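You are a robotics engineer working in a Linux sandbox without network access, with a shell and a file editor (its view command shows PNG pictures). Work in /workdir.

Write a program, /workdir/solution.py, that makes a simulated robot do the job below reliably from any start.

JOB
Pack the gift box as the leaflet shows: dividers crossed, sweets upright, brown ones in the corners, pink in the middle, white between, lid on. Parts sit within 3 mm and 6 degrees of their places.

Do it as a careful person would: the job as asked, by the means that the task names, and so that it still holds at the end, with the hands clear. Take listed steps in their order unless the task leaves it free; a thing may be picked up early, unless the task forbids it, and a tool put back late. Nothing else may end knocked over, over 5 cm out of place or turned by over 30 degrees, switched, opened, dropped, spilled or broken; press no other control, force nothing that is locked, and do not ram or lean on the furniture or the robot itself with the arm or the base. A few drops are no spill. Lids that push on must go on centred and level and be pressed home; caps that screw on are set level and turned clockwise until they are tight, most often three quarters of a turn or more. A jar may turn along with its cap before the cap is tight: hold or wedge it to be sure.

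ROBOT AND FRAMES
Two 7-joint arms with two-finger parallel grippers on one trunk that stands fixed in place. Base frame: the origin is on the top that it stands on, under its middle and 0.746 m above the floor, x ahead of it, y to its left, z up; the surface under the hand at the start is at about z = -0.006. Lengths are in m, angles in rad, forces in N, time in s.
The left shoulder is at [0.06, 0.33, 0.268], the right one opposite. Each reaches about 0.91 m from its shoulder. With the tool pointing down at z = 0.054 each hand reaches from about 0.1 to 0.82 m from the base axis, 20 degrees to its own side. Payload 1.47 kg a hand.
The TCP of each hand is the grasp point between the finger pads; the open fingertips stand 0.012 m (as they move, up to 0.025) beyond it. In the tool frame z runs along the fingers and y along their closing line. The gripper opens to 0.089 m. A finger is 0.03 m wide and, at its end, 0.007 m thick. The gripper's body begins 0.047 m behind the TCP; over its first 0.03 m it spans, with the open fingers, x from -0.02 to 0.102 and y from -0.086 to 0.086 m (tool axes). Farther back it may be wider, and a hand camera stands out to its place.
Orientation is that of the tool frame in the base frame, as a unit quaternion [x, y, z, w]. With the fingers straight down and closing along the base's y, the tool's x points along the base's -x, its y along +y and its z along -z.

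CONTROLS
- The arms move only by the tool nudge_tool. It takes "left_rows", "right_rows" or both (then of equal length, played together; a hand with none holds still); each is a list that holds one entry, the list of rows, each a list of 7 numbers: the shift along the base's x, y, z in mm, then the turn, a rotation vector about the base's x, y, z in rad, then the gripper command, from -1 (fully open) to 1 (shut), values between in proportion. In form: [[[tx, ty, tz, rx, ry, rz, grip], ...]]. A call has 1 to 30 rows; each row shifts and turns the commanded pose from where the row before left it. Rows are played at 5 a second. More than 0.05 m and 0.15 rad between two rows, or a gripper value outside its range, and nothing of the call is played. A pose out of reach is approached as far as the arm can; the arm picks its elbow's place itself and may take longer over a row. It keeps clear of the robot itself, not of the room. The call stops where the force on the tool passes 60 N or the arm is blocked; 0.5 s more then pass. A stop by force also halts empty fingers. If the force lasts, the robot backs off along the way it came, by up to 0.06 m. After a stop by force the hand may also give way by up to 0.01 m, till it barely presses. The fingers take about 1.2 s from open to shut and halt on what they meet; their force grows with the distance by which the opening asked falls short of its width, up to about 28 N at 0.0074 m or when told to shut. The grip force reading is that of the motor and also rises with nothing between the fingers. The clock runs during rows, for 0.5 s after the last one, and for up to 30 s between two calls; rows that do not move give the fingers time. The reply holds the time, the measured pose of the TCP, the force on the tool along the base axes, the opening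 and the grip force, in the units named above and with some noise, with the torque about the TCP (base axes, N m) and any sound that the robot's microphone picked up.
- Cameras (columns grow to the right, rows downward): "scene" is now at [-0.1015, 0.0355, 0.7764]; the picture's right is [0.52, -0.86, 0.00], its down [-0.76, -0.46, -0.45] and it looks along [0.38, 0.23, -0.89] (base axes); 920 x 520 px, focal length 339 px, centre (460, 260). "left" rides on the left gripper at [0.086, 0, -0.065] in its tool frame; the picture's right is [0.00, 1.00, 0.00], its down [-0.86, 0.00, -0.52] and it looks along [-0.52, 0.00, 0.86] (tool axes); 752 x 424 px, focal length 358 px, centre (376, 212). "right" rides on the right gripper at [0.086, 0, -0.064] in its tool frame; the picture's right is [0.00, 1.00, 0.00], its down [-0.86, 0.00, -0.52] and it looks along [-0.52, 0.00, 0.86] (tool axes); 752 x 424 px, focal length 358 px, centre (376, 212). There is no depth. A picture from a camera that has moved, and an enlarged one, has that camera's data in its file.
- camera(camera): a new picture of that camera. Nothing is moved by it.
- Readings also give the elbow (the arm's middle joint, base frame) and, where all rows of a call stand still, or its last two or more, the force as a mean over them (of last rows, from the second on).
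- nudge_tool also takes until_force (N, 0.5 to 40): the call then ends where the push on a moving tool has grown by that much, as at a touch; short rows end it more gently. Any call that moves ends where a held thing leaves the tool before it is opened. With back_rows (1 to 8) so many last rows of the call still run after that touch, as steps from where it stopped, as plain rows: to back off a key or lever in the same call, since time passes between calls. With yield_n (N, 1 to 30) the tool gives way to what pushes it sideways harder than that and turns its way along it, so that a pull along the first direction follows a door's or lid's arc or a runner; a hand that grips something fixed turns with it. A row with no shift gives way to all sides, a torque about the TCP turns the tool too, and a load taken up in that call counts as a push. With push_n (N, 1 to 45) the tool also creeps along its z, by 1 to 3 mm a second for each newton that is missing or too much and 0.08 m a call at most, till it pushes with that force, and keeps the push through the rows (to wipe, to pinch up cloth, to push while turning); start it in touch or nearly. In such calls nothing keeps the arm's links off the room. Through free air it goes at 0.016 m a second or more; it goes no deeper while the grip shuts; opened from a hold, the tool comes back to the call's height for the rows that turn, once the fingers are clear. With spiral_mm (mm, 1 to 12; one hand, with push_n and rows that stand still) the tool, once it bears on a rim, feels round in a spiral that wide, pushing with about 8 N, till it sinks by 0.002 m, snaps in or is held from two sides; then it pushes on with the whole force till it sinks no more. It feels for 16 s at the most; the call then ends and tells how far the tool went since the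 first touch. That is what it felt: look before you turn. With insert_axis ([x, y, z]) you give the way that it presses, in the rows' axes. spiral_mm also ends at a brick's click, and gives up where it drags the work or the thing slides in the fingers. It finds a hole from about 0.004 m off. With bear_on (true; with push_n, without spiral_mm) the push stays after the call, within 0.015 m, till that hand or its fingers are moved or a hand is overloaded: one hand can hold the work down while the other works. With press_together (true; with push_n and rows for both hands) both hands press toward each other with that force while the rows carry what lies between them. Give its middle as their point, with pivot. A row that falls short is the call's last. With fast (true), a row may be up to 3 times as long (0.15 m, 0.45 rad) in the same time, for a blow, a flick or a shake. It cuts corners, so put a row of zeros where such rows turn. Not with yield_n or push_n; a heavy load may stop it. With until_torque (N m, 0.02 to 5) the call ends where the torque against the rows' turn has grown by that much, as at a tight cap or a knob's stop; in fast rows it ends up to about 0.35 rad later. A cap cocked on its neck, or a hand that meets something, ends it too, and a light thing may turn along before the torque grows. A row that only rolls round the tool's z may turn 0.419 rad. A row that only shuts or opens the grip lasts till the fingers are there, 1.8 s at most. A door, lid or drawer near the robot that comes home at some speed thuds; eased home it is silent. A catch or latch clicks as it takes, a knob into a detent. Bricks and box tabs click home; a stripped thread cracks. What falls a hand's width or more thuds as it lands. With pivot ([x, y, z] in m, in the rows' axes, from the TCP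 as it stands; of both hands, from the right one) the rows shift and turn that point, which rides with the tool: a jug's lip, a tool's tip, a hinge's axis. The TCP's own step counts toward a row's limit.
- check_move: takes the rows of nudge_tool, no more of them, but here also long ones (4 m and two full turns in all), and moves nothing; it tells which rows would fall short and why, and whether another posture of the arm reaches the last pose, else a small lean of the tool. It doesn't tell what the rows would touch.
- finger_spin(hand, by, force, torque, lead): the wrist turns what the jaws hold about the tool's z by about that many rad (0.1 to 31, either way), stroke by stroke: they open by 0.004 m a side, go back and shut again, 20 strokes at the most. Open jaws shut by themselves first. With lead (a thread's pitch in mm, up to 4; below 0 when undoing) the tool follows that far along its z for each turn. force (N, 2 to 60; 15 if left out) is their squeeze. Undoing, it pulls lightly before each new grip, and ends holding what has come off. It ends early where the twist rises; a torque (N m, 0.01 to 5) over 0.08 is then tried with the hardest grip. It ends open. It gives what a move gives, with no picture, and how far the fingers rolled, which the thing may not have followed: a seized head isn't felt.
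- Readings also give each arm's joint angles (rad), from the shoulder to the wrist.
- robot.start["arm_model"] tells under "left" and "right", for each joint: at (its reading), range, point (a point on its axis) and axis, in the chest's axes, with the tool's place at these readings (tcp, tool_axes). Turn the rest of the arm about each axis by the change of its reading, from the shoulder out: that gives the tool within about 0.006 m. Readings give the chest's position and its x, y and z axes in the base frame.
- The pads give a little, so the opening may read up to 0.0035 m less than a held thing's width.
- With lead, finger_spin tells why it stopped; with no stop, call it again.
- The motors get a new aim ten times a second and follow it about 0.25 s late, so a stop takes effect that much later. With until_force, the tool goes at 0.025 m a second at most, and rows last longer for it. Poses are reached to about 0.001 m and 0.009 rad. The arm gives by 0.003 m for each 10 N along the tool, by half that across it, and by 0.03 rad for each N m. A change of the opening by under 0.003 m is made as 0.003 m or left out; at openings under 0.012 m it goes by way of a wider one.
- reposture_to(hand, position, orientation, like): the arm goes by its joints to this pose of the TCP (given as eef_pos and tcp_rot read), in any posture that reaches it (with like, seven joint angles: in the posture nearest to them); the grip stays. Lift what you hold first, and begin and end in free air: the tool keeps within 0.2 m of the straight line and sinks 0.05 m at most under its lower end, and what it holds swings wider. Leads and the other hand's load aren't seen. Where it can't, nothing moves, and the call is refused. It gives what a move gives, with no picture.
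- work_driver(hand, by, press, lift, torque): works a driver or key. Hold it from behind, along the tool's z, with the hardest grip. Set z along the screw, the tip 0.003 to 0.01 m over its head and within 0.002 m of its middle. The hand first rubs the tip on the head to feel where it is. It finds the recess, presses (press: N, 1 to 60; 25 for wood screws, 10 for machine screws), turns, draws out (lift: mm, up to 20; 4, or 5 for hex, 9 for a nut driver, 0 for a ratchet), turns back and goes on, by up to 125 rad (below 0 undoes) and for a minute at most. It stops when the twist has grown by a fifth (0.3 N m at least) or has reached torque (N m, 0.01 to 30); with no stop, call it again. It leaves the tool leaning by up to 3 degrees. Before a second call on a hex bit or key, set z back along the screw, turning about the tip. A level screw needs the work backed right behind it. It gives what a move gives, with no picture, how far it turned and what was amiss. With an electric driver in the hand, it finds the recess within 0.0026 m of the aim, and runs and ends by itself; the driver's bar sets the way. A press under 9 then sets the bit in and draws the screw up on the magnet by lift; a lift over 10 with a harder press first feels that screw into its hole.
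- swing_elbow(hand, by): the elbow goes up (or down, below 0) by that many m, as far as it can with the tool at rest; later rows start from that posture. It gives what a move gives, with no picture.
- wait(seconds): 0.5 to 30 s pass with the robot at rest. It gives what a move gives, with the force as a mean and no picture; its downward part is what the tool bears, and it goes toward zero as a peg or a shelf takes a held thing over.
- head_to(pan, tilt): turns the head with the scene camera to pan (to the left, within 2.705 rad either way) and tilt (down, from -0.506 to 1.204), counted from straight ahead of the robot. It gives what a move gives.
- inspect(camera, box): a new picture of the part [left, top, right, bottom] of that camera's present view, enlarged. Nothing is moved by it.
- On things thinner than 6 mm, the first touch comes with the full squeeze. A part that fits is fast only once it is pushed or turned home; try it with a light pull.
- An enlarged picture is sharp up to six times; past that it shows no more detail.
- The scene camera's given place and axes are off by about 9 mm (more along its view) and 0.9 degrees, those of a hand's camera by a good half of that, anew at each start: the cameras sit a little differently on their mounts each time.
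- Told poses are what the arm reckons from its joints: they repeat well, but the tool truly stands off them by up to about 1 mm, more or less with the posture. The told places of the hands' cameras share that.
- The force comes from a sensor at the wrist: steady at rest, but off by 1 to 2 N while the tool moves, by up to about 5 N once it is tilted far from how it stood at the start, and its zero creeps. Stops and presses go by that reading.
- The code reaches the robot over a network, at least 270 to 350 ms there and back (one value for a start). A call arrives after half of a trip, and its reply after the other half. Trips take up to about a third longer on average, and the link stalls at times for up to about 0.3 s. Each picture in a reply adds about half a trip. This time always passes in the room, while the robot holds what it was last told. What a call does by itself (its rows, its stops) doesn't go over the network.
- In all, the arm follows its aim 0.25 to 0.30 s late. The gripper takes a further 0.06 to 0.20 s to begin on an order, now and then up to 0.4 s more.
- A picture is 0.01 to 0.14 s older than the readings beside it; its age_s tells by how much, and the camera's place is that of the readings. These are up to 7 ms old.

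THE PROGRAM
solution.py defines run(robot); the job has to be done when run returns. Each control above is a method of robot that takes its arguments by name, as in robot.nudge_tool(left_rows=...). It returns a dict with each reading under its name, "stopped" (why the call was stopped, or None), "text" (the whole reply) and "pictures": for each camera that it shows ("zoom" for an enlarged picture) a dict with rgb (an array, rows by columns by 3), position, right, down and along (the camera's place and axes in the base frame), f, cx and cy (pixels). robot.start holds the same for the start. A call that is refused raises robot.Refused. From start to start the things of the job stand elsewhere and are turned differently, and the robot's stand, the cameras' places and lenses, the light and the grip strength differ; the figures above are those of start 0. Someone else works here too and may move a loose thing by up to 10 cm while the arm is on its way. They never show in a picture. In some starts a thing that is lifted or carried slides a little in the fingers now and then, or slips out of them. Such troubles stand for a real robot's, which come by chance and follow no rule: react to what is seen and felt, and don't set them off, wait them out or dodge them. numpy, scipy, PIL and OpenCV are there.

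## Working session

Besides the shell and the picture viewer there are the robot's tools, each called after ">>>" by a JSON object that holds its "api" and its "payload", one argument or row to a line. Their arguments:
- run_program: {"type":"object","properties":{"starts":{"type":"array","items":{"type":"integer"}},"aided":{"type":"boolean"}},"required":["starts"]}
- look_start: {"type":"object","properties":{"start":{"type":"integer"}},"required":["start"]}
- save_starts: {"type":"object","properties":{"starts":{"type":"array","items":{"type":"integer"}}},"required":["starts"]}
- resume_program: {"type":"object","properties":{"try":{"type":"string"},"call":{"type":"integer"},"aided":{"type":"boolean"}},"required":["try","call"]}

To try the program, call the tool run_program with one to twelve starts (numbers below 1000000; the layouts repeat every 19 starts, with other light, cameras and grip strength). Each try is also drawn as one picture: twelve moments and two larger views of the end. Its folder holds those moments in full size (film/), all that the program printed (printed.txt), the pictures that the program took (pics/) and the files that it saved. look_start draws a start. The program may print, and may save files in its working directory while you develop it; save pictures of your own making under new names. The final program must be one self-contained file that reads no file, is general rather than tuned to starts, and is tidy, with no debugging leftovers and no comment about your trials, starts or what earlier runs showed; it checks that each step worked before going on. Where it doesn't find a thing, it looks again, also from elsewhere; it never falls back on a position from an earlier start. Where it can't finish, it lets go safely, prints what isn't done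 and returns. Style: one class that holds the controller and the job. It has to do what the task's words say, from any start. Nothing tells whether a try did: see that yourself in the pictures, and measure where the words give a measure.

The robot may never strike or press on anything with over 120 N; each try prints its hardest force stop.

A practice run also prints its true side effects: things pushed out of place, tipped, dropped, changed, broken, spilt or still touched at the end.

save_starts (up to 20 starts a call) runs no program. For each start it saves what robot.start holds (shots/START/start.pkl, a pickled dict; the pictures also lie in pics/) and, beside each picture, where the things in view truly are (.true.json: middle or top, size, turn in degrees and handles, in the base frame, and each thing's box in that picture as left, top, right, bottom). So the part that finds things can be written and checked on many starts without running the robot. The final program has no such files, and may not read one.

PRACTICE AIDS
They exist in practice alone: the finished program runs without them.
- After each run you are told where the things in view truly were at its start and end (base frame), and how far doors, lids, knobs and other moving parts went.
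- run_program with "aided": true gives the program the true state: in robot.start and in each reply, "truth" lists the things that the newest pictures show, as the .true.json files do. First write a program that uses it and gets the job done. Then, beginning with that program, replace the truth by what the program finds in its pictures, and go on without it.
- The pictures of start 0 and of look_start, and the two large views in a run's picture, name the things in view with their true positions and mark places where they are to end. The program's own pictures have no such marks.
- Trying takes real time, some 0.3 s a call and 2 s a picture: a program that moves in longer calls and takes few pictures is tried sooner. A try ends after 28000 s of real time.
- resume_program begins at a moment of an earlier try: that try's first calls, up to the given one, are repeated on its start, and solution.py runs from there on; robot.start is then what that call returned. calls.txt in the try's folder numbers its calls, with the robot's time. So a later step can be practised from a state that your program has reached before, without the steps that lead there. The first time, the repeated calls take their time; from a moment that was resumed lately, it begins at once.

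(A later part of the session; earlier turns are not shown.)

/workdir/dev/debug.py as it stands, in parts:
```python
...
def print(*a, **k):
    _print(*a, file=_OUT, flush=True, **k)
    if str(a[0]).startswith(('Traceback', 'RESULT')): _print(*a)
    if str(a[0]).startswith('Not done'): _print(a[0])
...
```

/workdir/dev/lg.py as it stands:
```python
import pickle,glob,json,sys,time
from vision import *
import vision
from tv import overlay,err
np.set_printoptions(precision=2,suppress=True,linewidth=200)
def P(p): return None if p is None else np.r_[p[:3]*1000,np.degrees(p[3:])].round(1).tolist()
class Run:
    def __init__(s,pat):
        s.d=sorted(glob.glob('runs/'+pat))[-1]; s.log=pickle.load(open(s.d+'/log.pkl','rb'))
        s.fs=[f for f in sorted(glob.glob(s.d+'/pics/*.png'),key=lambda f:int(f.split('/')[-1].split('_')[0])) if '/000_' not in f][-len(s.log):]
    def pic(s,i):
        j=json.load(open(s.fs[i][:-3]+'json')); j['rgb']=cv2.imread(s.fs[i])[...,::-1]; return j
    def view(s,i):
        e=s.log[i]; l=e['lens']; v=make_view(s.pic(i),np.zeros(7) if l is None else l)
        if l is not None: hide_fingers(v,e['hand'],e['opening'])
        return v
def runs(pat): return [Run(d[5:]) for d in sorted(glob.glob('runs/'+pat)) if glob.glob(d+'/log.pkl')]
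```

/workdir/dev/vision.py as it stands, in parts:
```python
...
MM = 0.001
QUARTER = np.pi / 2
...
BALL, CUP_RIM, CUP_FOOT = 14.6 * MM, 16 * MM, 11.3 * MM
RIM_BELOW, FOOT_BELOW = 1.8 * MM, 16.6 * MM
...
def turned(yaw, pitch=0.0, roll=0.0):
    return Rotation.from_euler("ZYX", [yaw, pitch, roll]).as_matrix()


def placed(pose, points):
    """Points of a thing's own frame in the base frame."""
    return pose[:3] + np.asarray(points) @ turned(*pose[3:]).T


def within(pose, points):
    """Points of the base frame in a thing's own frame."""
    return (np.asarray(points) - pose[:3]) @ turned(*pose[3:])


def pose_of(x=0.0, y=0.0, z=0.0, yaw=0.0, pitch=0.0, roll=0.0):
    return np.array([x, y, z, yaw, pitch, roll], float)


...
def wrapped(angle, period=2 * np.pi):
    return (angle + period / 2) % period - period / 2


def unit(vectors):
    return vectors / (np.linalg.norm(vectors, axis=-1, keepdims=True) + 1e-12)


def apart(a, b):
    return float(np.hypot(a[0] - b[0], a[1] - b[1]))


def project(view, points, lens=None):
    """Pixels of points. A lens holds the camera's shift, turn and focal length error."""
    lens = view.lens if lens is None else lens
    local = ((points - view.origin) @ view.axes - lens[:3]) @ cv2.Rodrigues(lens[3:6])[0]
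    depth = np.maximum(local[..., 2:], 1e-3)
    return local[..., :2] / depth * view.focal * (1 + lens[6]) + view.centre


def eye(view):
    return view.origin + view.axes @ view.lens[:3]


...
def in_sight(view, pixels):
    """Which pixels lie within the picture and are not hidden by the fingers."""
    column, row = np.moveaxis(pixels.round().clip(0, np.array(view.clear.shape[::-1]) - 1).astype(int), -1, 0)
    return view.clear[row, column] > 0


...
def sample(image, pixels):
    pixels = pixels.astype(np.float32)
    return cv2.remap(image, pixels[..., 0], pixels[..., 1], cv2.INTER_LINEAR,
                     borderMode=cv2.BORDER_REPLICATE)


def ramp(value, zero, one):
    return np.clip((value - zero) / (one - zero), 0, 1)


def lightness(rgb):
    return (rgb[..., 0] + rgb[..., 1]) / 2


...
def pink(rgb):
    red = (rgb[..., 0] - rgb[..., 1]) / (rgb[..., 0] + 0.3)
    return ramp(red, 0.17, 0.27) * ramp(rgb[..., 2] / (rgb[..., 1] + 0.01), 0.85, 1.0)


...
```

View /workdir/pics/m.png

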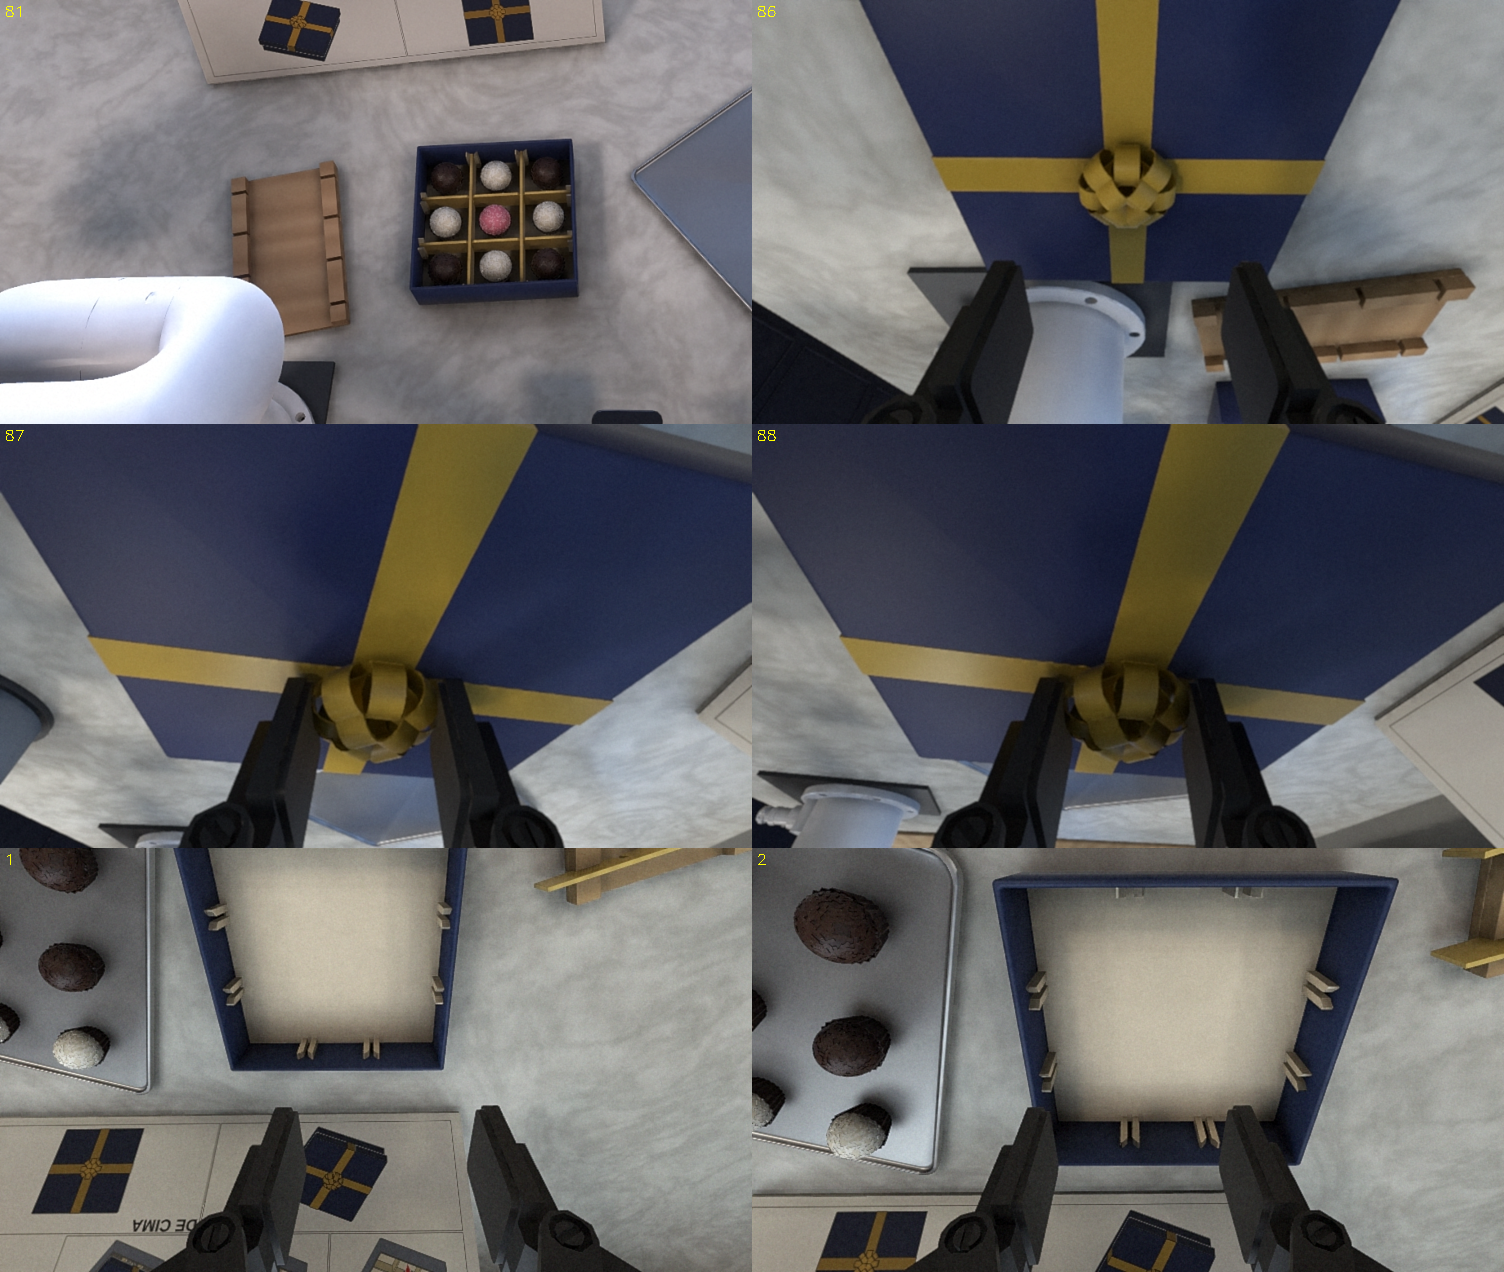

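```bash
cd /workdir && cat > dev/q.py <<'E'
from lg import *
ims=[]
for r in runs('048_*'):
    print(r.d,len(r.log))
    for i,e in enumerate(r.log):
        if e['where']!='_main' or e['cam']!='right': continue
        if i<len(r.log)-3-14: continue
        heads=[k for k,x in enumerate(r.log) if x['cam']=='scene']
        if i<heads[-1] or i>=len(r.log)-3: continue
        v=r.view(i)
        S=[t for t in e['truth'] if 'sweet' in t['name'] and 'tray' not in t['name']]
        if (i-heads[-1])%2==0: t=min(S,key=lambda t:apart(t['centre'],e['hand']))
        else: t=min(S,key=lambda t:apart(t['centre'],e['hand']-pose_of(.04,.07)))
        if i==heads[-1]+1: print(t)
        c=project(v,np.array(t['centre'])); h=.034*v.focal/np.linalg.norm(eye(v)-t['centre'])
        im=cv2.getRectSubPix(np.ascontiguousarray(r.pic(i)['rgb'][...,::-1]),(int(2*h),int(2*h)),tuple(map(float,c)))
        im=cv2.resize(im,(180,180),interpolation=cv2.INTER_CUBIC); cv2.putText(im,'%s %d t%d'%(r.d[14:],i,t['tilt']),(2,12),0,.45,(0,255,255),1); ims.append(im)
while len(ims)%8: ims.append(ims[0]*0)
cv2.imwrite('pics/m.png',np.vstack([np.hstack(ims[i:i+8]) for i in range(0,len(ims),8)]))
E
python dev/q.py
```

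```text
runs/048_start1 54
{'name': 'chocolate sweet', 'centre': [0.285, -0.167, 0.015], 'size': [0.032, 0.032, 0.031], 'yaw': -172.0, 'tilt': 0, 'foot_top_z': [0.0, 0.031]}
runs/048_start14 52
{'name': 'chocolate sweet', 'centre': [0.346, -0.111, 0.008], 'size': [0.032, 0.032, 0.031], 'yaw': 161.0, 'tilt': 0, 'foot_top_z': [-0.007, 0.024]}
runs/048_start18 54
{'name': 'chocolate sweet', 'centre': [0.372, -0.079, 0.015], 'size': [0.032, 0.032, 0.031], 'yaw': -90.0, 'tilt': 73, 'foot_top_z': [-0.006, 0.036]}
runs/048_start3 53
{'name': 'chocolate sweet', 'centre': [0.345, -0.16, 0.018], 'size': [0.032, 0.032, 0.031], 'yaw': 28.0, 'tilt': 73, 'foot_top_z': [-0.008, 0.045]}
runs/048_start70 38Traceback (most recent call last):
  File "/workdir/dev/q.py", line 13, in <module>
    else: t=min(S,key=lambda t:apart(t['centre'],e['hand']-pose_of(.04,.07)))
            ~~~^^^^^^^^^^^^^^^^^^^^^^^^^^^^^^^^^^^^^^^^^^^^^^^^^^^^^^^^^^^^^^
ValueError: min() iterable argument is empty
```

View /workdir/pics/m.png

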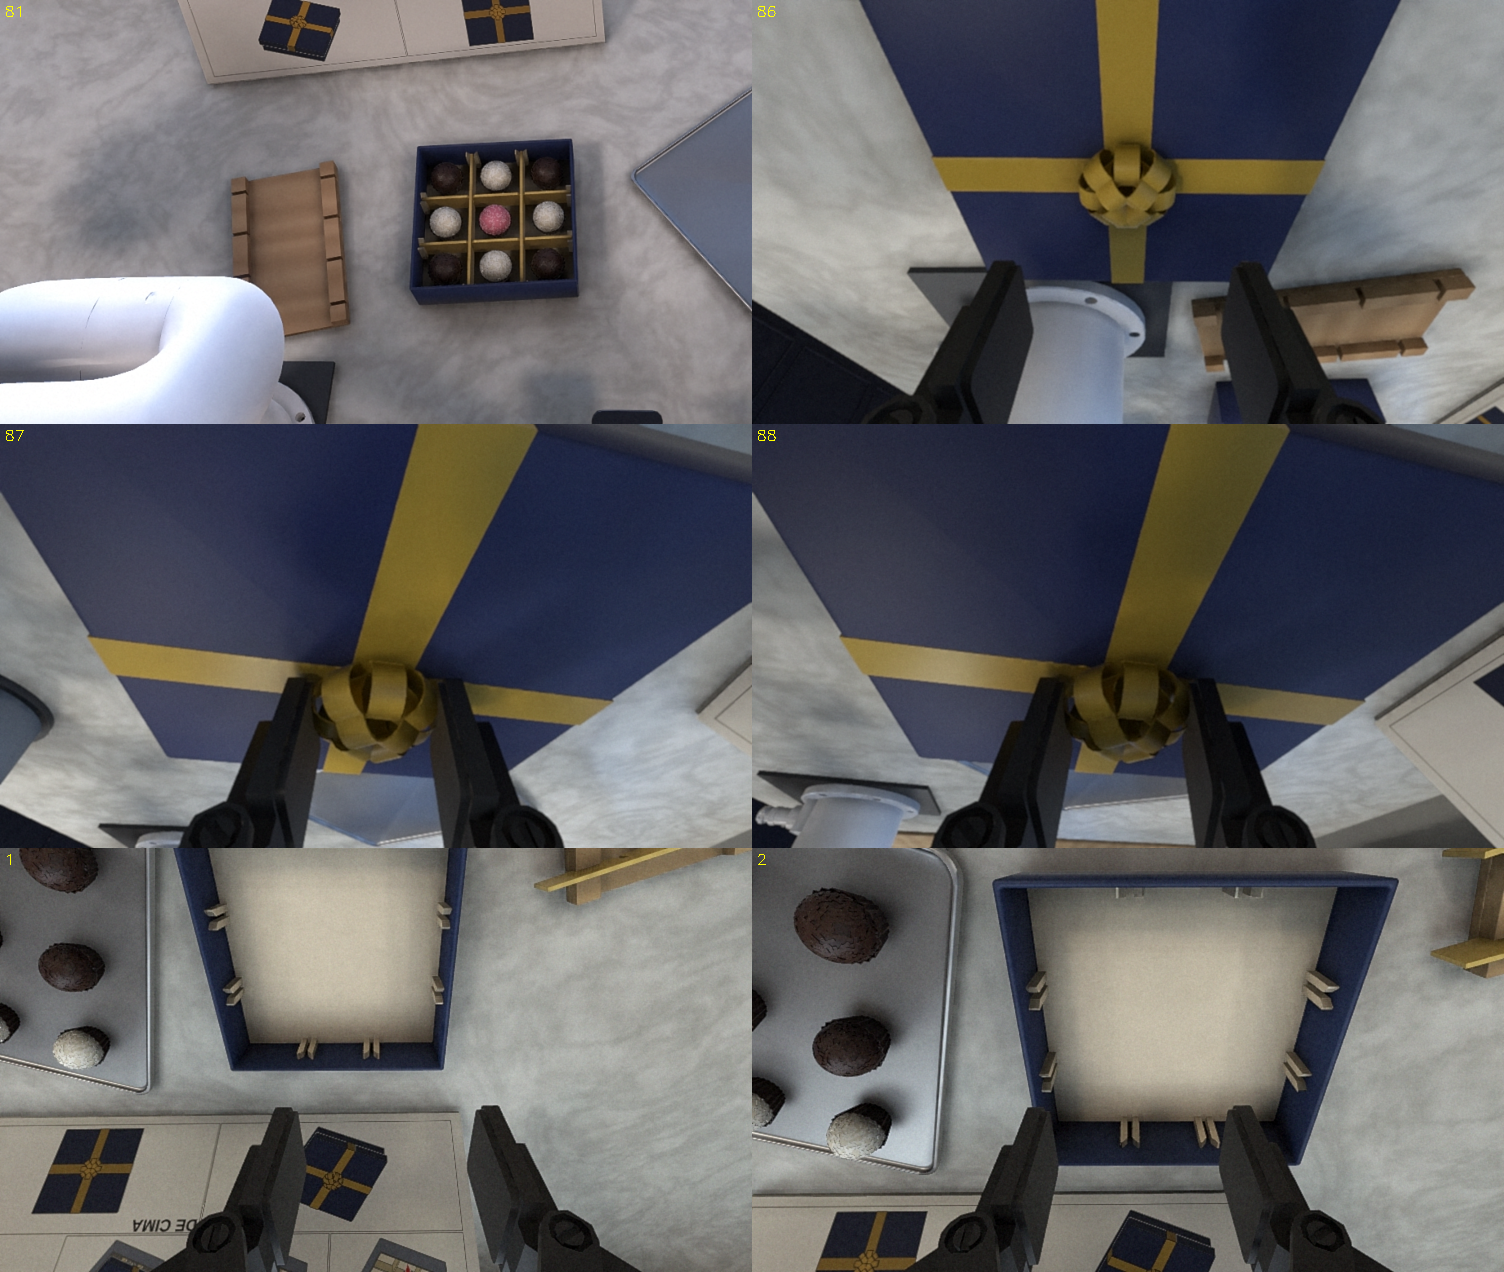

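```bash
cd /workdir && sed -i "s/^    print(r.d,len(r.log))/    if r.d.endswith('70'): continue/; /print(t)/d" dev/q.py && rm pics/m.png && python dev/q.py
```

```text
(no output)
```

View /workdir/pics/m.png

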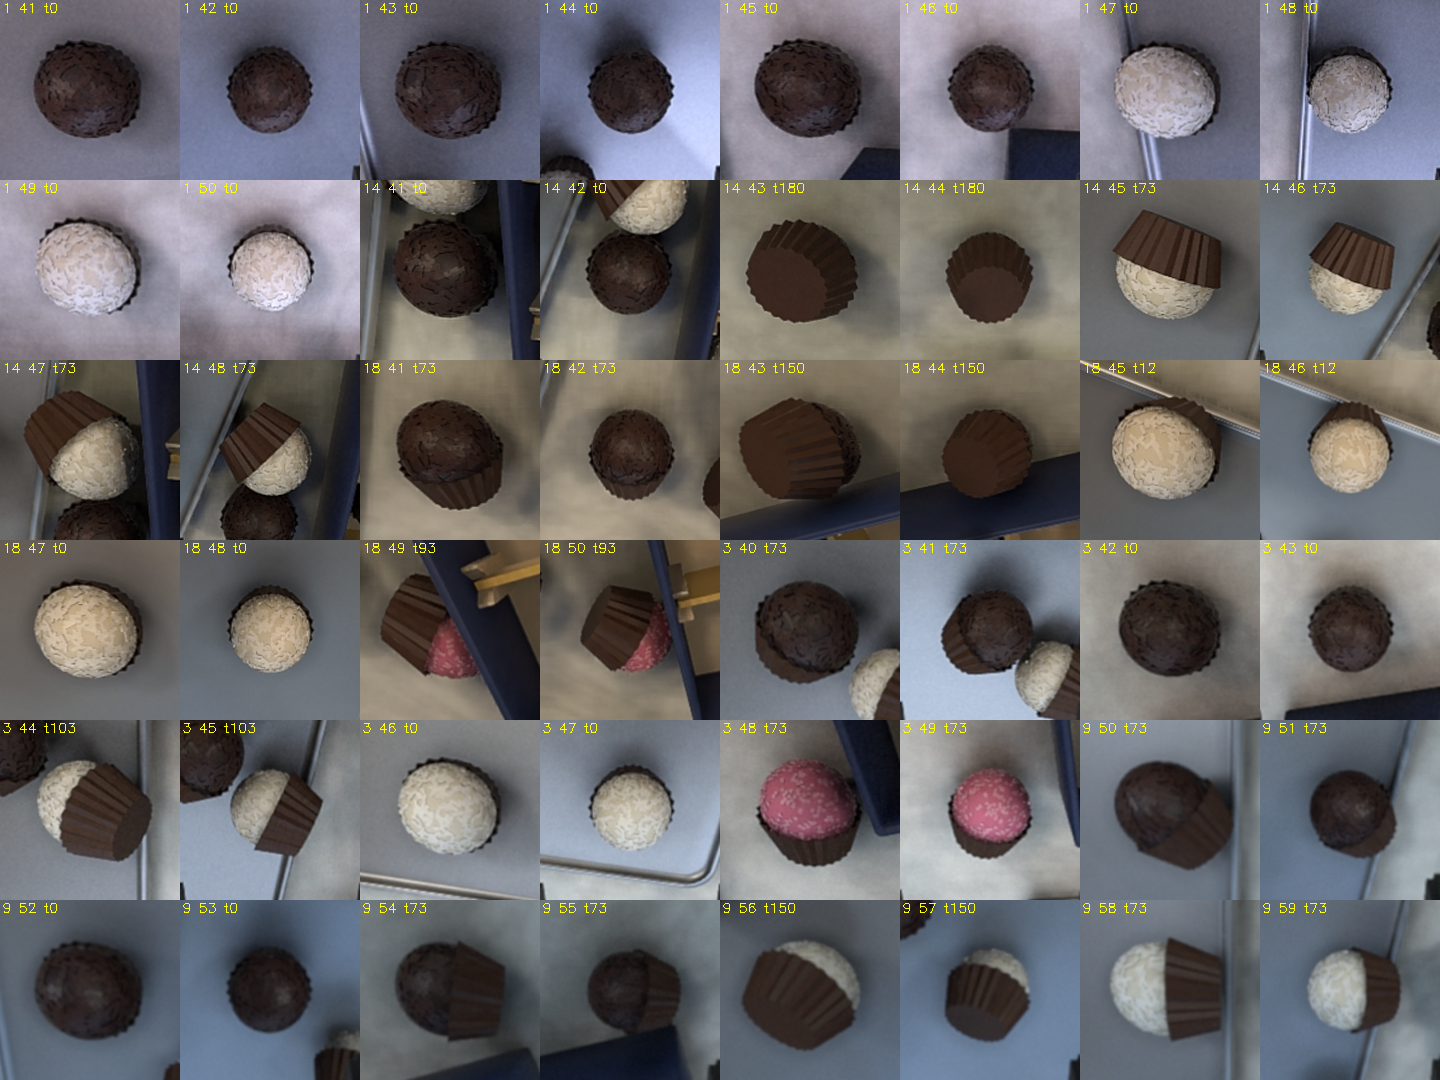

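```bash
cd /workdir && cat > dev/q.py <<'E'
from lg import *
def cocoa(rgb):
    l=np.log(rgb+0.03); r=l[...,0]-l[...,1]; b=l[...,2]-l[...,1]
    return ramp(np.minimum(r+0.3*b,r-0.3*b),0.05,0.13)*ramp(rgb[...,0],0.75,0.55)
ims=[]
for r in runs('048_*'):
    if r.d.endswith('70'): continue
    v=r.view(len(r.log)-3)
    rgb=cv2.GaussianBlur(v.rgb,(0,0),1.2)
    l=np.log(rgb+0.03); red=l[...,0]-l[...,1]-0.3*abs(l[...,2]-l[...,1])
    g=np.log(lightness(v.rgb)+.1); d=cv2.GaussianBlur(g,(0,0),.8)-cv2.GaussianBlur(g,(0,0),2)
    tex=cv2.medianBlur((abs(d)*5000).clip(0,255).astype(np.uint8),11)
    row=[(v.rgb.clip(0,2)**.7*160).clip(0,255).astype(np.uint8)[...,::-1],cv2.applyColorMap((red*640).clip(0,255).astype(np.uint8),cv2.COLORMAP_TURBO),cv2.applyColorMap(tex,cv2.COLORMAP_TURBO)]
    ims.append(np.hstack([cv2.resize(x,(500,282),interpolation=cv2.INTER_AREA) for x in row]))
cv2.imwrite('pics/m.png',np.vstack(ims))
E
python dev/q.py
```

```text
(no output)
```

View /workdir/pics/m.png

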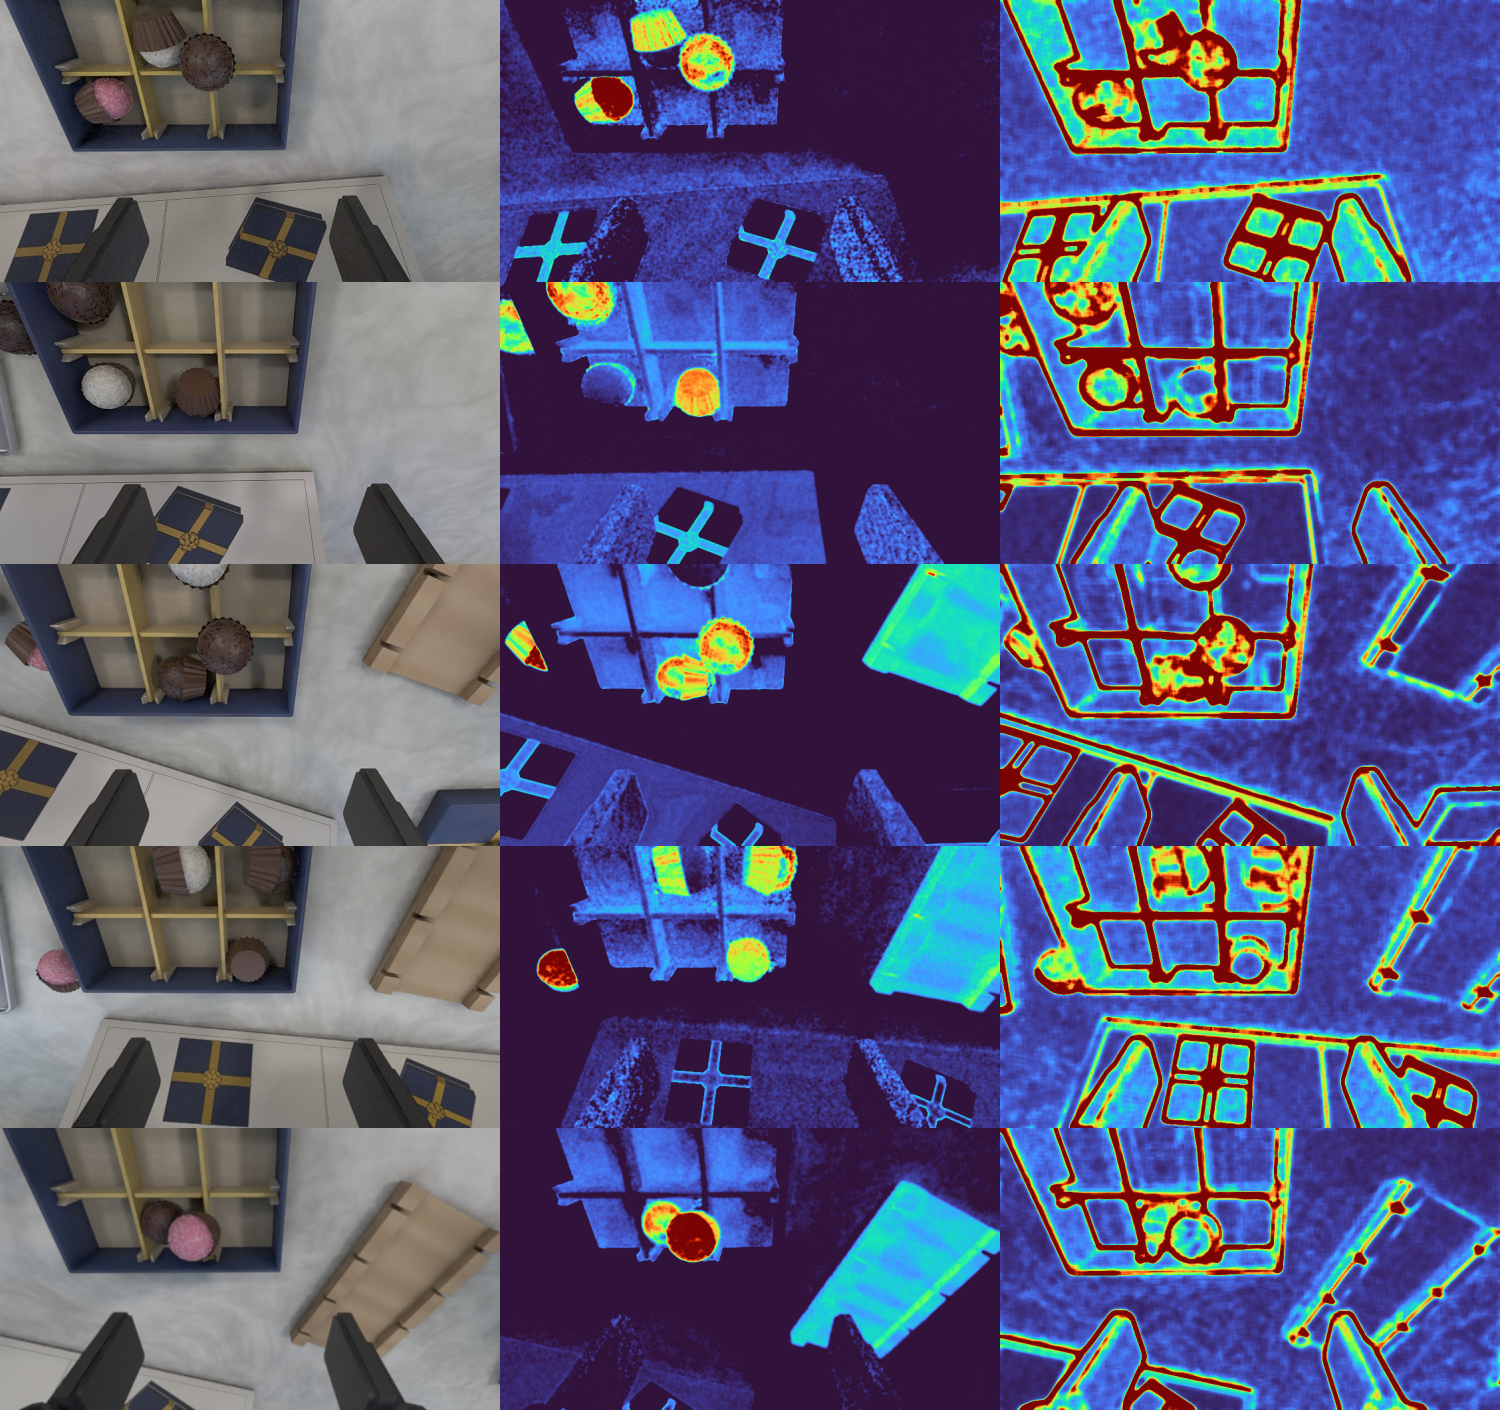

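```bash
cd /workdir && cat > dev/q.py <<'E'
from lg import *
from collections import defaultdict
grid = np.mgrid[-1:1:5j, -1:1:5j, -1:1:5j].reshape(3, -1).T
for r in runs('046_*'):
  D=defaultdict(list)
  for i,e in enumerate(r.log):
    if e['cam']=='scene' or e['where'] not in('pack_sweet','approach') or not e['truth'] or i%2: continue
    v=r.view(i); rgb=cv2.GaussianBlur(v.rgb,(0,0),1.2)
    S=[t for t in e['truth'] if t['name'].endswith('sweet')]
    def add(k,pts):
        px=project(v,pts)
        if not in_sight(v,px).all(): return
        c=sample(rgb,px[None])[0]; l=np.log(c+.03); D[k].append(np.c_[l[:,0]-l[:,1]-0.3*abs(l[:,2]-l[:,1]),l[:,1]-l[:,2],c[:,1]])
    for t in S:
        if t['tilt']: continue
        c=np.array(t['centre']); cap=unit(unit(eye(v)-c)+[0,0,.4])
        add(t['name'][:3]+('B' if apart(c,e['box'])<.08 else 'T'),c+BALL*unit(cap+.55*grid))
    for cell in product((-1,0,1),repeat=2):
        c=placed(e['box'],[cell[0]*.048,cell[1]*.048,.004])
        if all(apart(c,t['centre'])>.04 for t in S): add('flo',c+grid*[.015,.015,0])
  print(r.d[14:].ljust(3),' | '.join('%s r%d..%d y%d..%d g%d..%d'%(k,*(np.percentile(np.concatenate(D[k]),[5,95],axis=0).T.ravel()*100)) for k in ('choT','choB','cocT','cocB','strB','flo') if D[k]))
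E
python dev/q.py
```

```text
13  choT r13..35 y-6..11 g11..35 | choB r11..38 y-11..40 g3..34 | cocT r-1..4 y0..8 g68..140 | cocB r-2..7 y-2..18 g34..116 | strB r37..66 y-31..-3 g23..67 | flo r-32..9 y-47..56 g15..67
14  choT r14..32 y-6..11 g11..32 | cocT r-2..3 y-3..7 g67..114 | cocB r-2..2 y-3..5 g52..116 | strB r35..58 y-27..-13 g26..69 | flo r-30..6 y-52..51 g20..68
16  
2   choT r11..27 y-6..14 g12..31 | choB r11..34 y-5..29 g6..32 | cocT r-1..2 y-1..12 g63..108 | cocB r-1..4 y0..11 g48..115 | strB r37..58 y-20..-4 g28..69 | flo r-29..3 y-53..61 g17..87
28  choT r5..29 y-10..7 g11..29 | choB r8..30 y-9..22 g12..29 | cocT r-2..3 y-2..7 g55..103 | cocB r-2..5 y-2..12 g47..108 | strB r34..56 y-28..-14 g36..68 | flo r-23..6 y-37..53 g19..66
32  choT r11..31 y-4..16 g11..31 | choB r7..33 y-7..32 g9..32 | cocT r-1..4 y0..9 g70..120 | cocB r-2..6 y-1..13 g60..115 | strB r37..58 y-23..-8 g37..66 | flo r-31..7 y-42..44 g18..69
37  choT r9..28 y-3..15 g11..30 | choB r9..24 y-4..30 g11..31 | cocT r0..4 y0..8 g63..104 | cocB r-2..4 y-5..9 g33..109 | strB r36..57 y-19..-4 g26..66 | flo r-28..5 y-46..44 g16..71
51  choT r11..27 y0..19 g12..31 | choB r11..25 y-1..33 g11..33 | cocT r-1..2 y1..11 g72..117 | cocB r-1..3 y0..15 g59..113 | strB r38..58 y-19..2 g37..68 | flo r-29..4 y-42..49 g17..67
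52  choT r10..29 y-2..12 g10..33 | choB r-20..27 y-29..28 g12..39 | cocT r-1..2 y0..8 g67..124 | cocB r0..8 y0..20 g36..128 | strB r34..57 y-22..-4 g33..80 | flo r-35..9 y-47..41 g16..71
66  choT r9..27 y-6..11 g12..29 | choB r8..31 y-7..17 g6..30 | cocT r-1..2 y0..8 g65..100 | cocB r-31..6 y-39..16 g22..113 | strB r36..57 y-20..-3 g28..67 | flo r-33..8 y-42..72 g16..65
70  choT r8..35 y-11..15 g10..32 | choB r12..31 y-12..22 g10..27 | cocT r-3..5 y-4..11 g67..132 | cocB r-4..8 y-6..12 g34..116 | strB r35..60 y-28..-9 g27..63 | flo r-33..12 y-44..63 g21..62
9   choT r12..33 y-7..8 g10..30 | choB r9..30 y-9..30 g8..34 | cocT r0..3 y0..7 g66..101 | cocB r-1..4 y-1..8 g47..111 | strB r36..55 y-31..-15 g32..67 | flo r-42..5 y-51..48 g15..59
```

```bash
cd /workdir && cat > dev/sw.py <<'E'
from vision import *
from functools import cache

def redness(rgb):
    logs = np.log(rgb + 0.03)
    return logs[..., 0] - logs[..., 1] - 0.3 * abs(logs[..., 2] - logs[..., 1])

def cocoa(rgb):
    return ramp(redness(rgb), 0.07, 0.15) * ramp(rgb[..., 1], 0.5, 0.4) * (1 - pink(rgb))

def white(rgb):
    return ramp(rgb.max(-1) / (rgb.min(-1) + 0.01), 1.45, 1.2) * ramp(rgb[..., 1], 0.3, 0.55)

BALL_COLOURS = {"brown": (cocoa, 1.0), "white": (white, 0.35), "pink": (pink, 1.0)}
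GRAIN = 1.5 * MM
# Poses in which a sweet may lie, with its axis spread evenly from straight up to straight down.
LIES = [pose_of(yaw=wrapped(2.4 * k), pitch=np.arccos(up)) for k, up in enumerate(np.linspace(1, -1, 300))]
AXES = np.array([placed(lie, [0, 0, 1]) for lie in LIES])

@cache
def sweet_drawings():
    """For each lie, where a sweet that is seen from above shows its ball and where its cup."""
    def rings(*sizes):
        return [[radius * np.cos(a), radius * np.sin(a), z] for radius, z in sizes for a in np.arange(0, 6.3, 0.2)]
    parts = [rings(*((BALL * np.cos(a), BALL * np.sin(a)) for a in np.arange(-0.1, 1.6, 0.2))),
             rings((CUP_RIM, -RIM_BELOW), (CUP_FOOT, -FOOT_BELOW))]
    drawings = []
    for lie in LIES:
        image = np.zeros((145, 145, 2), np.float32)
        for part in (1, 0) if lie[4] < QUARTER else (0, 1):
            points = placed(lie, parts[part])
            pixels = 72 + 5 * points[:, 1::-1] / GRAIN / (1 - points[:, 2:] / 0.16)
            cv2.fillConvexPoly(image, cv2.convexHull(pixels.round().astype(np.int32)), (1 - part, part))
        drawings.append(cv2.resize(image, (29, 29), interpolation=cv2.INTER_AREA))
    return np.reshape(drawings, (len(LIES), -1, 2)).T.copy()

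def likeness(view, middle, centres):
    """How well a view bears out a sweet, for each kind, centre and lie."""
    sight = unit(eye(view) - middle)
    facing = pose_of(*middle, np.arctan2(sight[1], sight[0]), np.arccos(sight[2]))
    pixels = project(view, placed(facing, np.mgrid[-34:35, -34:35, 0:1][..., 0].transpose(1, 2, 0) * GRAIN))
    rgb, shown = sample(cv2.GaussianBlur(view.rgb, (0, 0), 1.0), pixels), in_sight(view, pixels)

    def rated(colour, worth, drawing):
        votes = (((1 + worth) * colour(rgb) - 1) * shown).astype(np.float32)
        return np.lib.stride_tricks.sliding_window_view(votes, (29, 29)).reshape(41 * 41, -1) @ drawing

    balls, cups = sweet_drawings()
    scores = rated(cocoa, 1.0, cups) + np.array([rated(*colour, balls) for colour in BALL_COLOURS.values()])
    local = within(facing, centres)
    shifts = local[:, :2] / (1 - local[:, 2:] / np.linalg.norm(eye(view) - middle)) / GRAIN
    lies = (AXES @ turned(*facing[3:]) @ AXES.T).argmax(1)
    return scores[:, :, lies][:, (shifts.round().clip(-20, 20).astype(int) + 20) @ [41, 1]] / 350

def recognise(views, guess):
    """The kind and the full pose of the sweet that the first view shows about a point."""
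    ray = eye(views[0]) - guess
    steps = np.mgrid[-9:10:1.5, -9:10:1.5, -8:27:2].reshape(3, -1).T * MM
    centres = guess + steps * [1, 1, 0] + steps[:, 2:] * ray / ray[2]
    scores = np.mean([likeness(view, centres.mean(0), centres) for view in views], axis=0)
    up = scores[:, :, 0].max()
    kind, centre, lie = np.unravel_index(scores.argmax(), scores.shape)
    return SimpleNamespace(kind=list(BALL_COLOURS)[kind], pose=LIES[lie] + pose_of(*centres[centre]), share=scores.max(), up=up, kinds=scores.max((1,2)))
E
cat > dev/q.py <<'E'
from lg import *
from sw import *
rng=np.random.default_rng(0)
for r in runs('048_*'):
    if r.d.endswith('70'): continue
    h=[k for k,x in enumerate(r.log) if x['cam']=='scene'][-1]; n=len(r.log)
    def go(idx,t,tag):
        V=[r.view(i) for i in idx]; c=np.array(t['centre']); ray=eye(V[0])-c; z=r.log[-1]['table']+.021
        g=c+ray/ray[2]*(z-c[2])+[*rng.uniform(-.003,.003,2),0]; t0=time.time(); s=recognise(V,g)
        print(r.d[14:],tag,t['name'][:3],'t%d'%t['tilt'],'->',s.kind,'t%d'%np.degrees(s.pose[4]),((s.pose[:3]-c)*1000).round(1),'%.2f up %.2f'%(s.share,s.up),s.kinds,'%.1fs'%(time.time()-t0))
    for i in range(h+1,n-3,2):
        e=r.log[i+1]; S=[t for t in e['truth'] if t['name'].endswith('sweet')]
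        go([i+1,i],min(S,key=lambda t:apart(t['centre'],e['hand'])),'out')
    e=r.log[-1]
    for t in e['truth']:
        if t['name'].endswith('sweet') and abs(within(e['box'],t['centre'])[:2]).max()<.07 and within(e['box'],t['centre'])[0]>-.02: go([n-1,n-2,n-3],t,'box')
E
python dev/q.py
```

```text
1 out cho t0 -> white t94 [ 8.2 -7.5 -2.3] 0.56 up 0.50 [0.51 0.56 0.44] 0.1s
1 out cho t0 -> white t94 [ 6.1 -7.6 -2.3] 0.51 up 0.47 [0.47 0.51 0.41] 0.1s
1 out cho t0 -> white t89 [ 9.3 -5.  -2.3] 0.50 up 0.36 [0.36 0.5  0.3 ] 0.0s
1 out coc t0 -> white t0 [0.2 0.  5.7] 0.19 up 0.19 [-0.91  0.19 -0.92] 0.0s
1 out coc t0 -> white t44 [ 1.3 -0.1 13.7] 0.20 up 0.19 [-0.93  0.2  -0.94] 0.0s
1 box cho t0 -> brown t131 [ 1.8  2.4 -4.3] 0.89 up 0.84 [0.89 0.88 0.88] 0.1s
1 box coc t103 -> white t100 [ 1.3 -1.5 -2.3] 0.59 up 0.45 [0.47 0.59 0.42] 0.1s
1 box str t103 -> pink t103 [0.6 1.7 1.7] 0.71 up 0.09 [-0.   -0.03  0.71] 0.1s
14 out cho t0 -> white t89 [ 8.5 -5.8  2.2] 0.60 up 0.47 [0.47 0.6  0.4 ] 0.0s
14 out cho t180 -> white t104 [ 2.4 -6.5  4.2] 0.75 up 0.71 [0.72 0.75 0.65] 0.0s
14 out coc t73 -> white t62 [ 6.3 -2.3 -2.8] 0.54 up 0.05 [ 0.05  0.54 -0.02] 0.0s
14 out coc t73 -> white t80 [ 0.7 -0.6  3.2] 0.25 up -0.15 [-0.09  0.25 -0.17] 0.0s
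14 box cho t122 -> brown t19 [-2.9  0.8  6.2] 0.88 up 0.87 [0.88 0.85 0.85] 0.1s
14 box cho t0 -> brown t34 [-2.2  2.7  4.2] 0.62 up 0.61 [0.62 0.61 0.61] 0.1s
14 box coc t0 -> white t6 [ 2.5 -0.5  0.2] 0.07 up 0.07 [-0.83  0.07 -0.88] 0.1s
18 out cho t73 -> white t91 [ 6.  -8.2 -3. ] 0.74 up 0.65 [0.65 0.74 0.6 ] 0.0s
18 out cho t150 -> brown t44 [-1.3 -0.1  6. ] 0.79 up 0.77 [0.79 0.76 0.74] 0.0s
18 out coc t12 -> white t14 [-0.8  0.4  4. ] 0.25 up 0.22 [-0.69  0.25 -0.76] 0.0s
18 out coc t0 -> white t0 [1.9 0.8 4. ] 0.20 up 0.20 [-0.85  0.2  -0.89] 0.0s
18 out str t93 -> white t53 [-5.6 -9.6 28. ] 0.25 up 0.05 [0.07 0.25 0.18] 0.0s
18 box cho t0 -> brown t120 [-2.6  2.1 -0. ] 1.00 up 0.92 [1.   0.98 0.98] 0.1s
18 box cho t73 -> brown t57 [0.  0.4 1. ] 0.86 up 0.81 [0.86 0.83 0.83] 0.1s
18 box coc t0 -> white t36 [-2.1 -2.5 -0. ] 0.13 up 0.10 [-0.14  0.13 -0.14] 0.1s
3 out cho t73 -> white t106 [10.  -2.2 -4.6] 0.76 up 0.72 [0.72 0.76 0.68] 0.0s
3 out cho t0 -> white t86 [ 4.5 -7.   3.4] 0.55 up 0.40 [0.41 0.55 0.34] 0.1s
3 out coc t103 -> white t90 [-2.1 -1.6  1.4] 0.54 up 0.21 [0.21 0.54 0.15] 0.0s
3 out coc t0 -> white t0 [0.3 0.4 3.4] 0.19 up 0.19 [-0.9   0.19 -0.92] 0.0s
3 out str t73 -> pink t64 [-3.3  0.8  1.4] 0.48 up 0.35 [-0.51 -0.01  0.48] 0.0s
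3 box cho t103 -> brown t16 [-0.2  0.6 -0.6] 0.82 up 0.80 [0.82 0.81 0.81] 0.1s
3 box coc t178 -> brown t9 [-2.8 -0.7 11.4] 0.81 up 0.81 [0.81 0.75 0.75] 0.1s
3 box coc t103 -> white t103 [ 1.4  1.3 -2.6] 0.55 up 0.30 [0.3  0.55 0.26] 0.1s
9 out cho t73 -> white t99 [ 8.6 -5.8 -6.5] 0.74 up 0.70 [0.7  0.74 0.66] 0.0s
9 out cho t0 -> white t94 [ 8.8 -6.6 -4.5] 0.50 up 0.44 [0.44 0.5  0.38] 0.0s
9 out cho t73 -> brown t44 [-1.2  2.8  1.5] 0.65 up 0.65 [0.65 0.65 0.6 ] 0.0s
9 out coc t150 -> white t147 [ 1.3 -1.3 -6.5] 0.61 up 0.49 [0.49 0.61 0.43] 0.0s
9 out coc t73 -> white t63 [-1.6 -3.4  1.5] 0.52 up 0.20 [-0.14  0.52 -0.21] 0.0s
9 box cho t0 -> pink t97 [ 2.9  8.8 -0.5] 0.72 up 0.46 [0.46 0.41 0.72] 0.1s
9 box str t27 -> pink t21 [ 0.2  1.2 -0.5] 0.88 up 0.85 [-0.13 -0.16  0.88] 0.1s
```

```bash
cd /workdir && cat > dev/q2.py <<'E'
from lg import *
from sw import *
ims=[]
for r in runs('048_*'):
    if r.d.endswith('70'): continue
    h=[k for k,x in enumerate(r.log) if x['cam']=='scene'][-1]; n=len(r.log)
    def go(i,t):
        v=r.view(i); middle=np.array(t['centre']); sight = unit(eye(v) - middle)
        facing = pose_of(*middle, np.arctan2(sight[1], sight[0]), np.arccos(sight[2]))
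        px = project(v, placed(facing, np.mgrid[-60:60, -60:60, 0:1][..., 0].transpose(1, 2, 0) * .0005))
        rgb=sample(cv2.GaussianBlur(v.rgb, (0, 0), 1.0), px)
        a=(rgb.clip(0,2)**.7*180).clip(0,255).astype(np.uint8)[...,::-1]
        b=(np.dstack([white(rgb),pink(rgb),cocoa(rgb)])*255).astype(np.uint8); cv2.circle(b,(60,60),32,(255,255,255),1)
        ims.append(np.hstack([a,b]))
    for i in range(h+1,n-3,2):
        e=r.log[i+1]; S=[t for t in e['truth'] if t['name'].endswith('sweet')]
        go(i+1,min(S,key=lambda t:apart(t['centre'],e['hand'])))
    e=r.log[-1]
    for t in e['truth']:
        if t['name'].endswith('sweet') and abs(within(e['box'],t['centre'])[:2]).max()<.07 and within(e['box'],t['centre'])[0]>-.02: go(n-1,t)
while len(ims)%6: ims.append(ims[0]*0)
cv2.imwrite('pics/m.png',np.vstack([np.hstack(ims[i:i+6]) for i in range(0,len(ims),6)]))
E
python dev/q2.py
```

```text
(no output)
```

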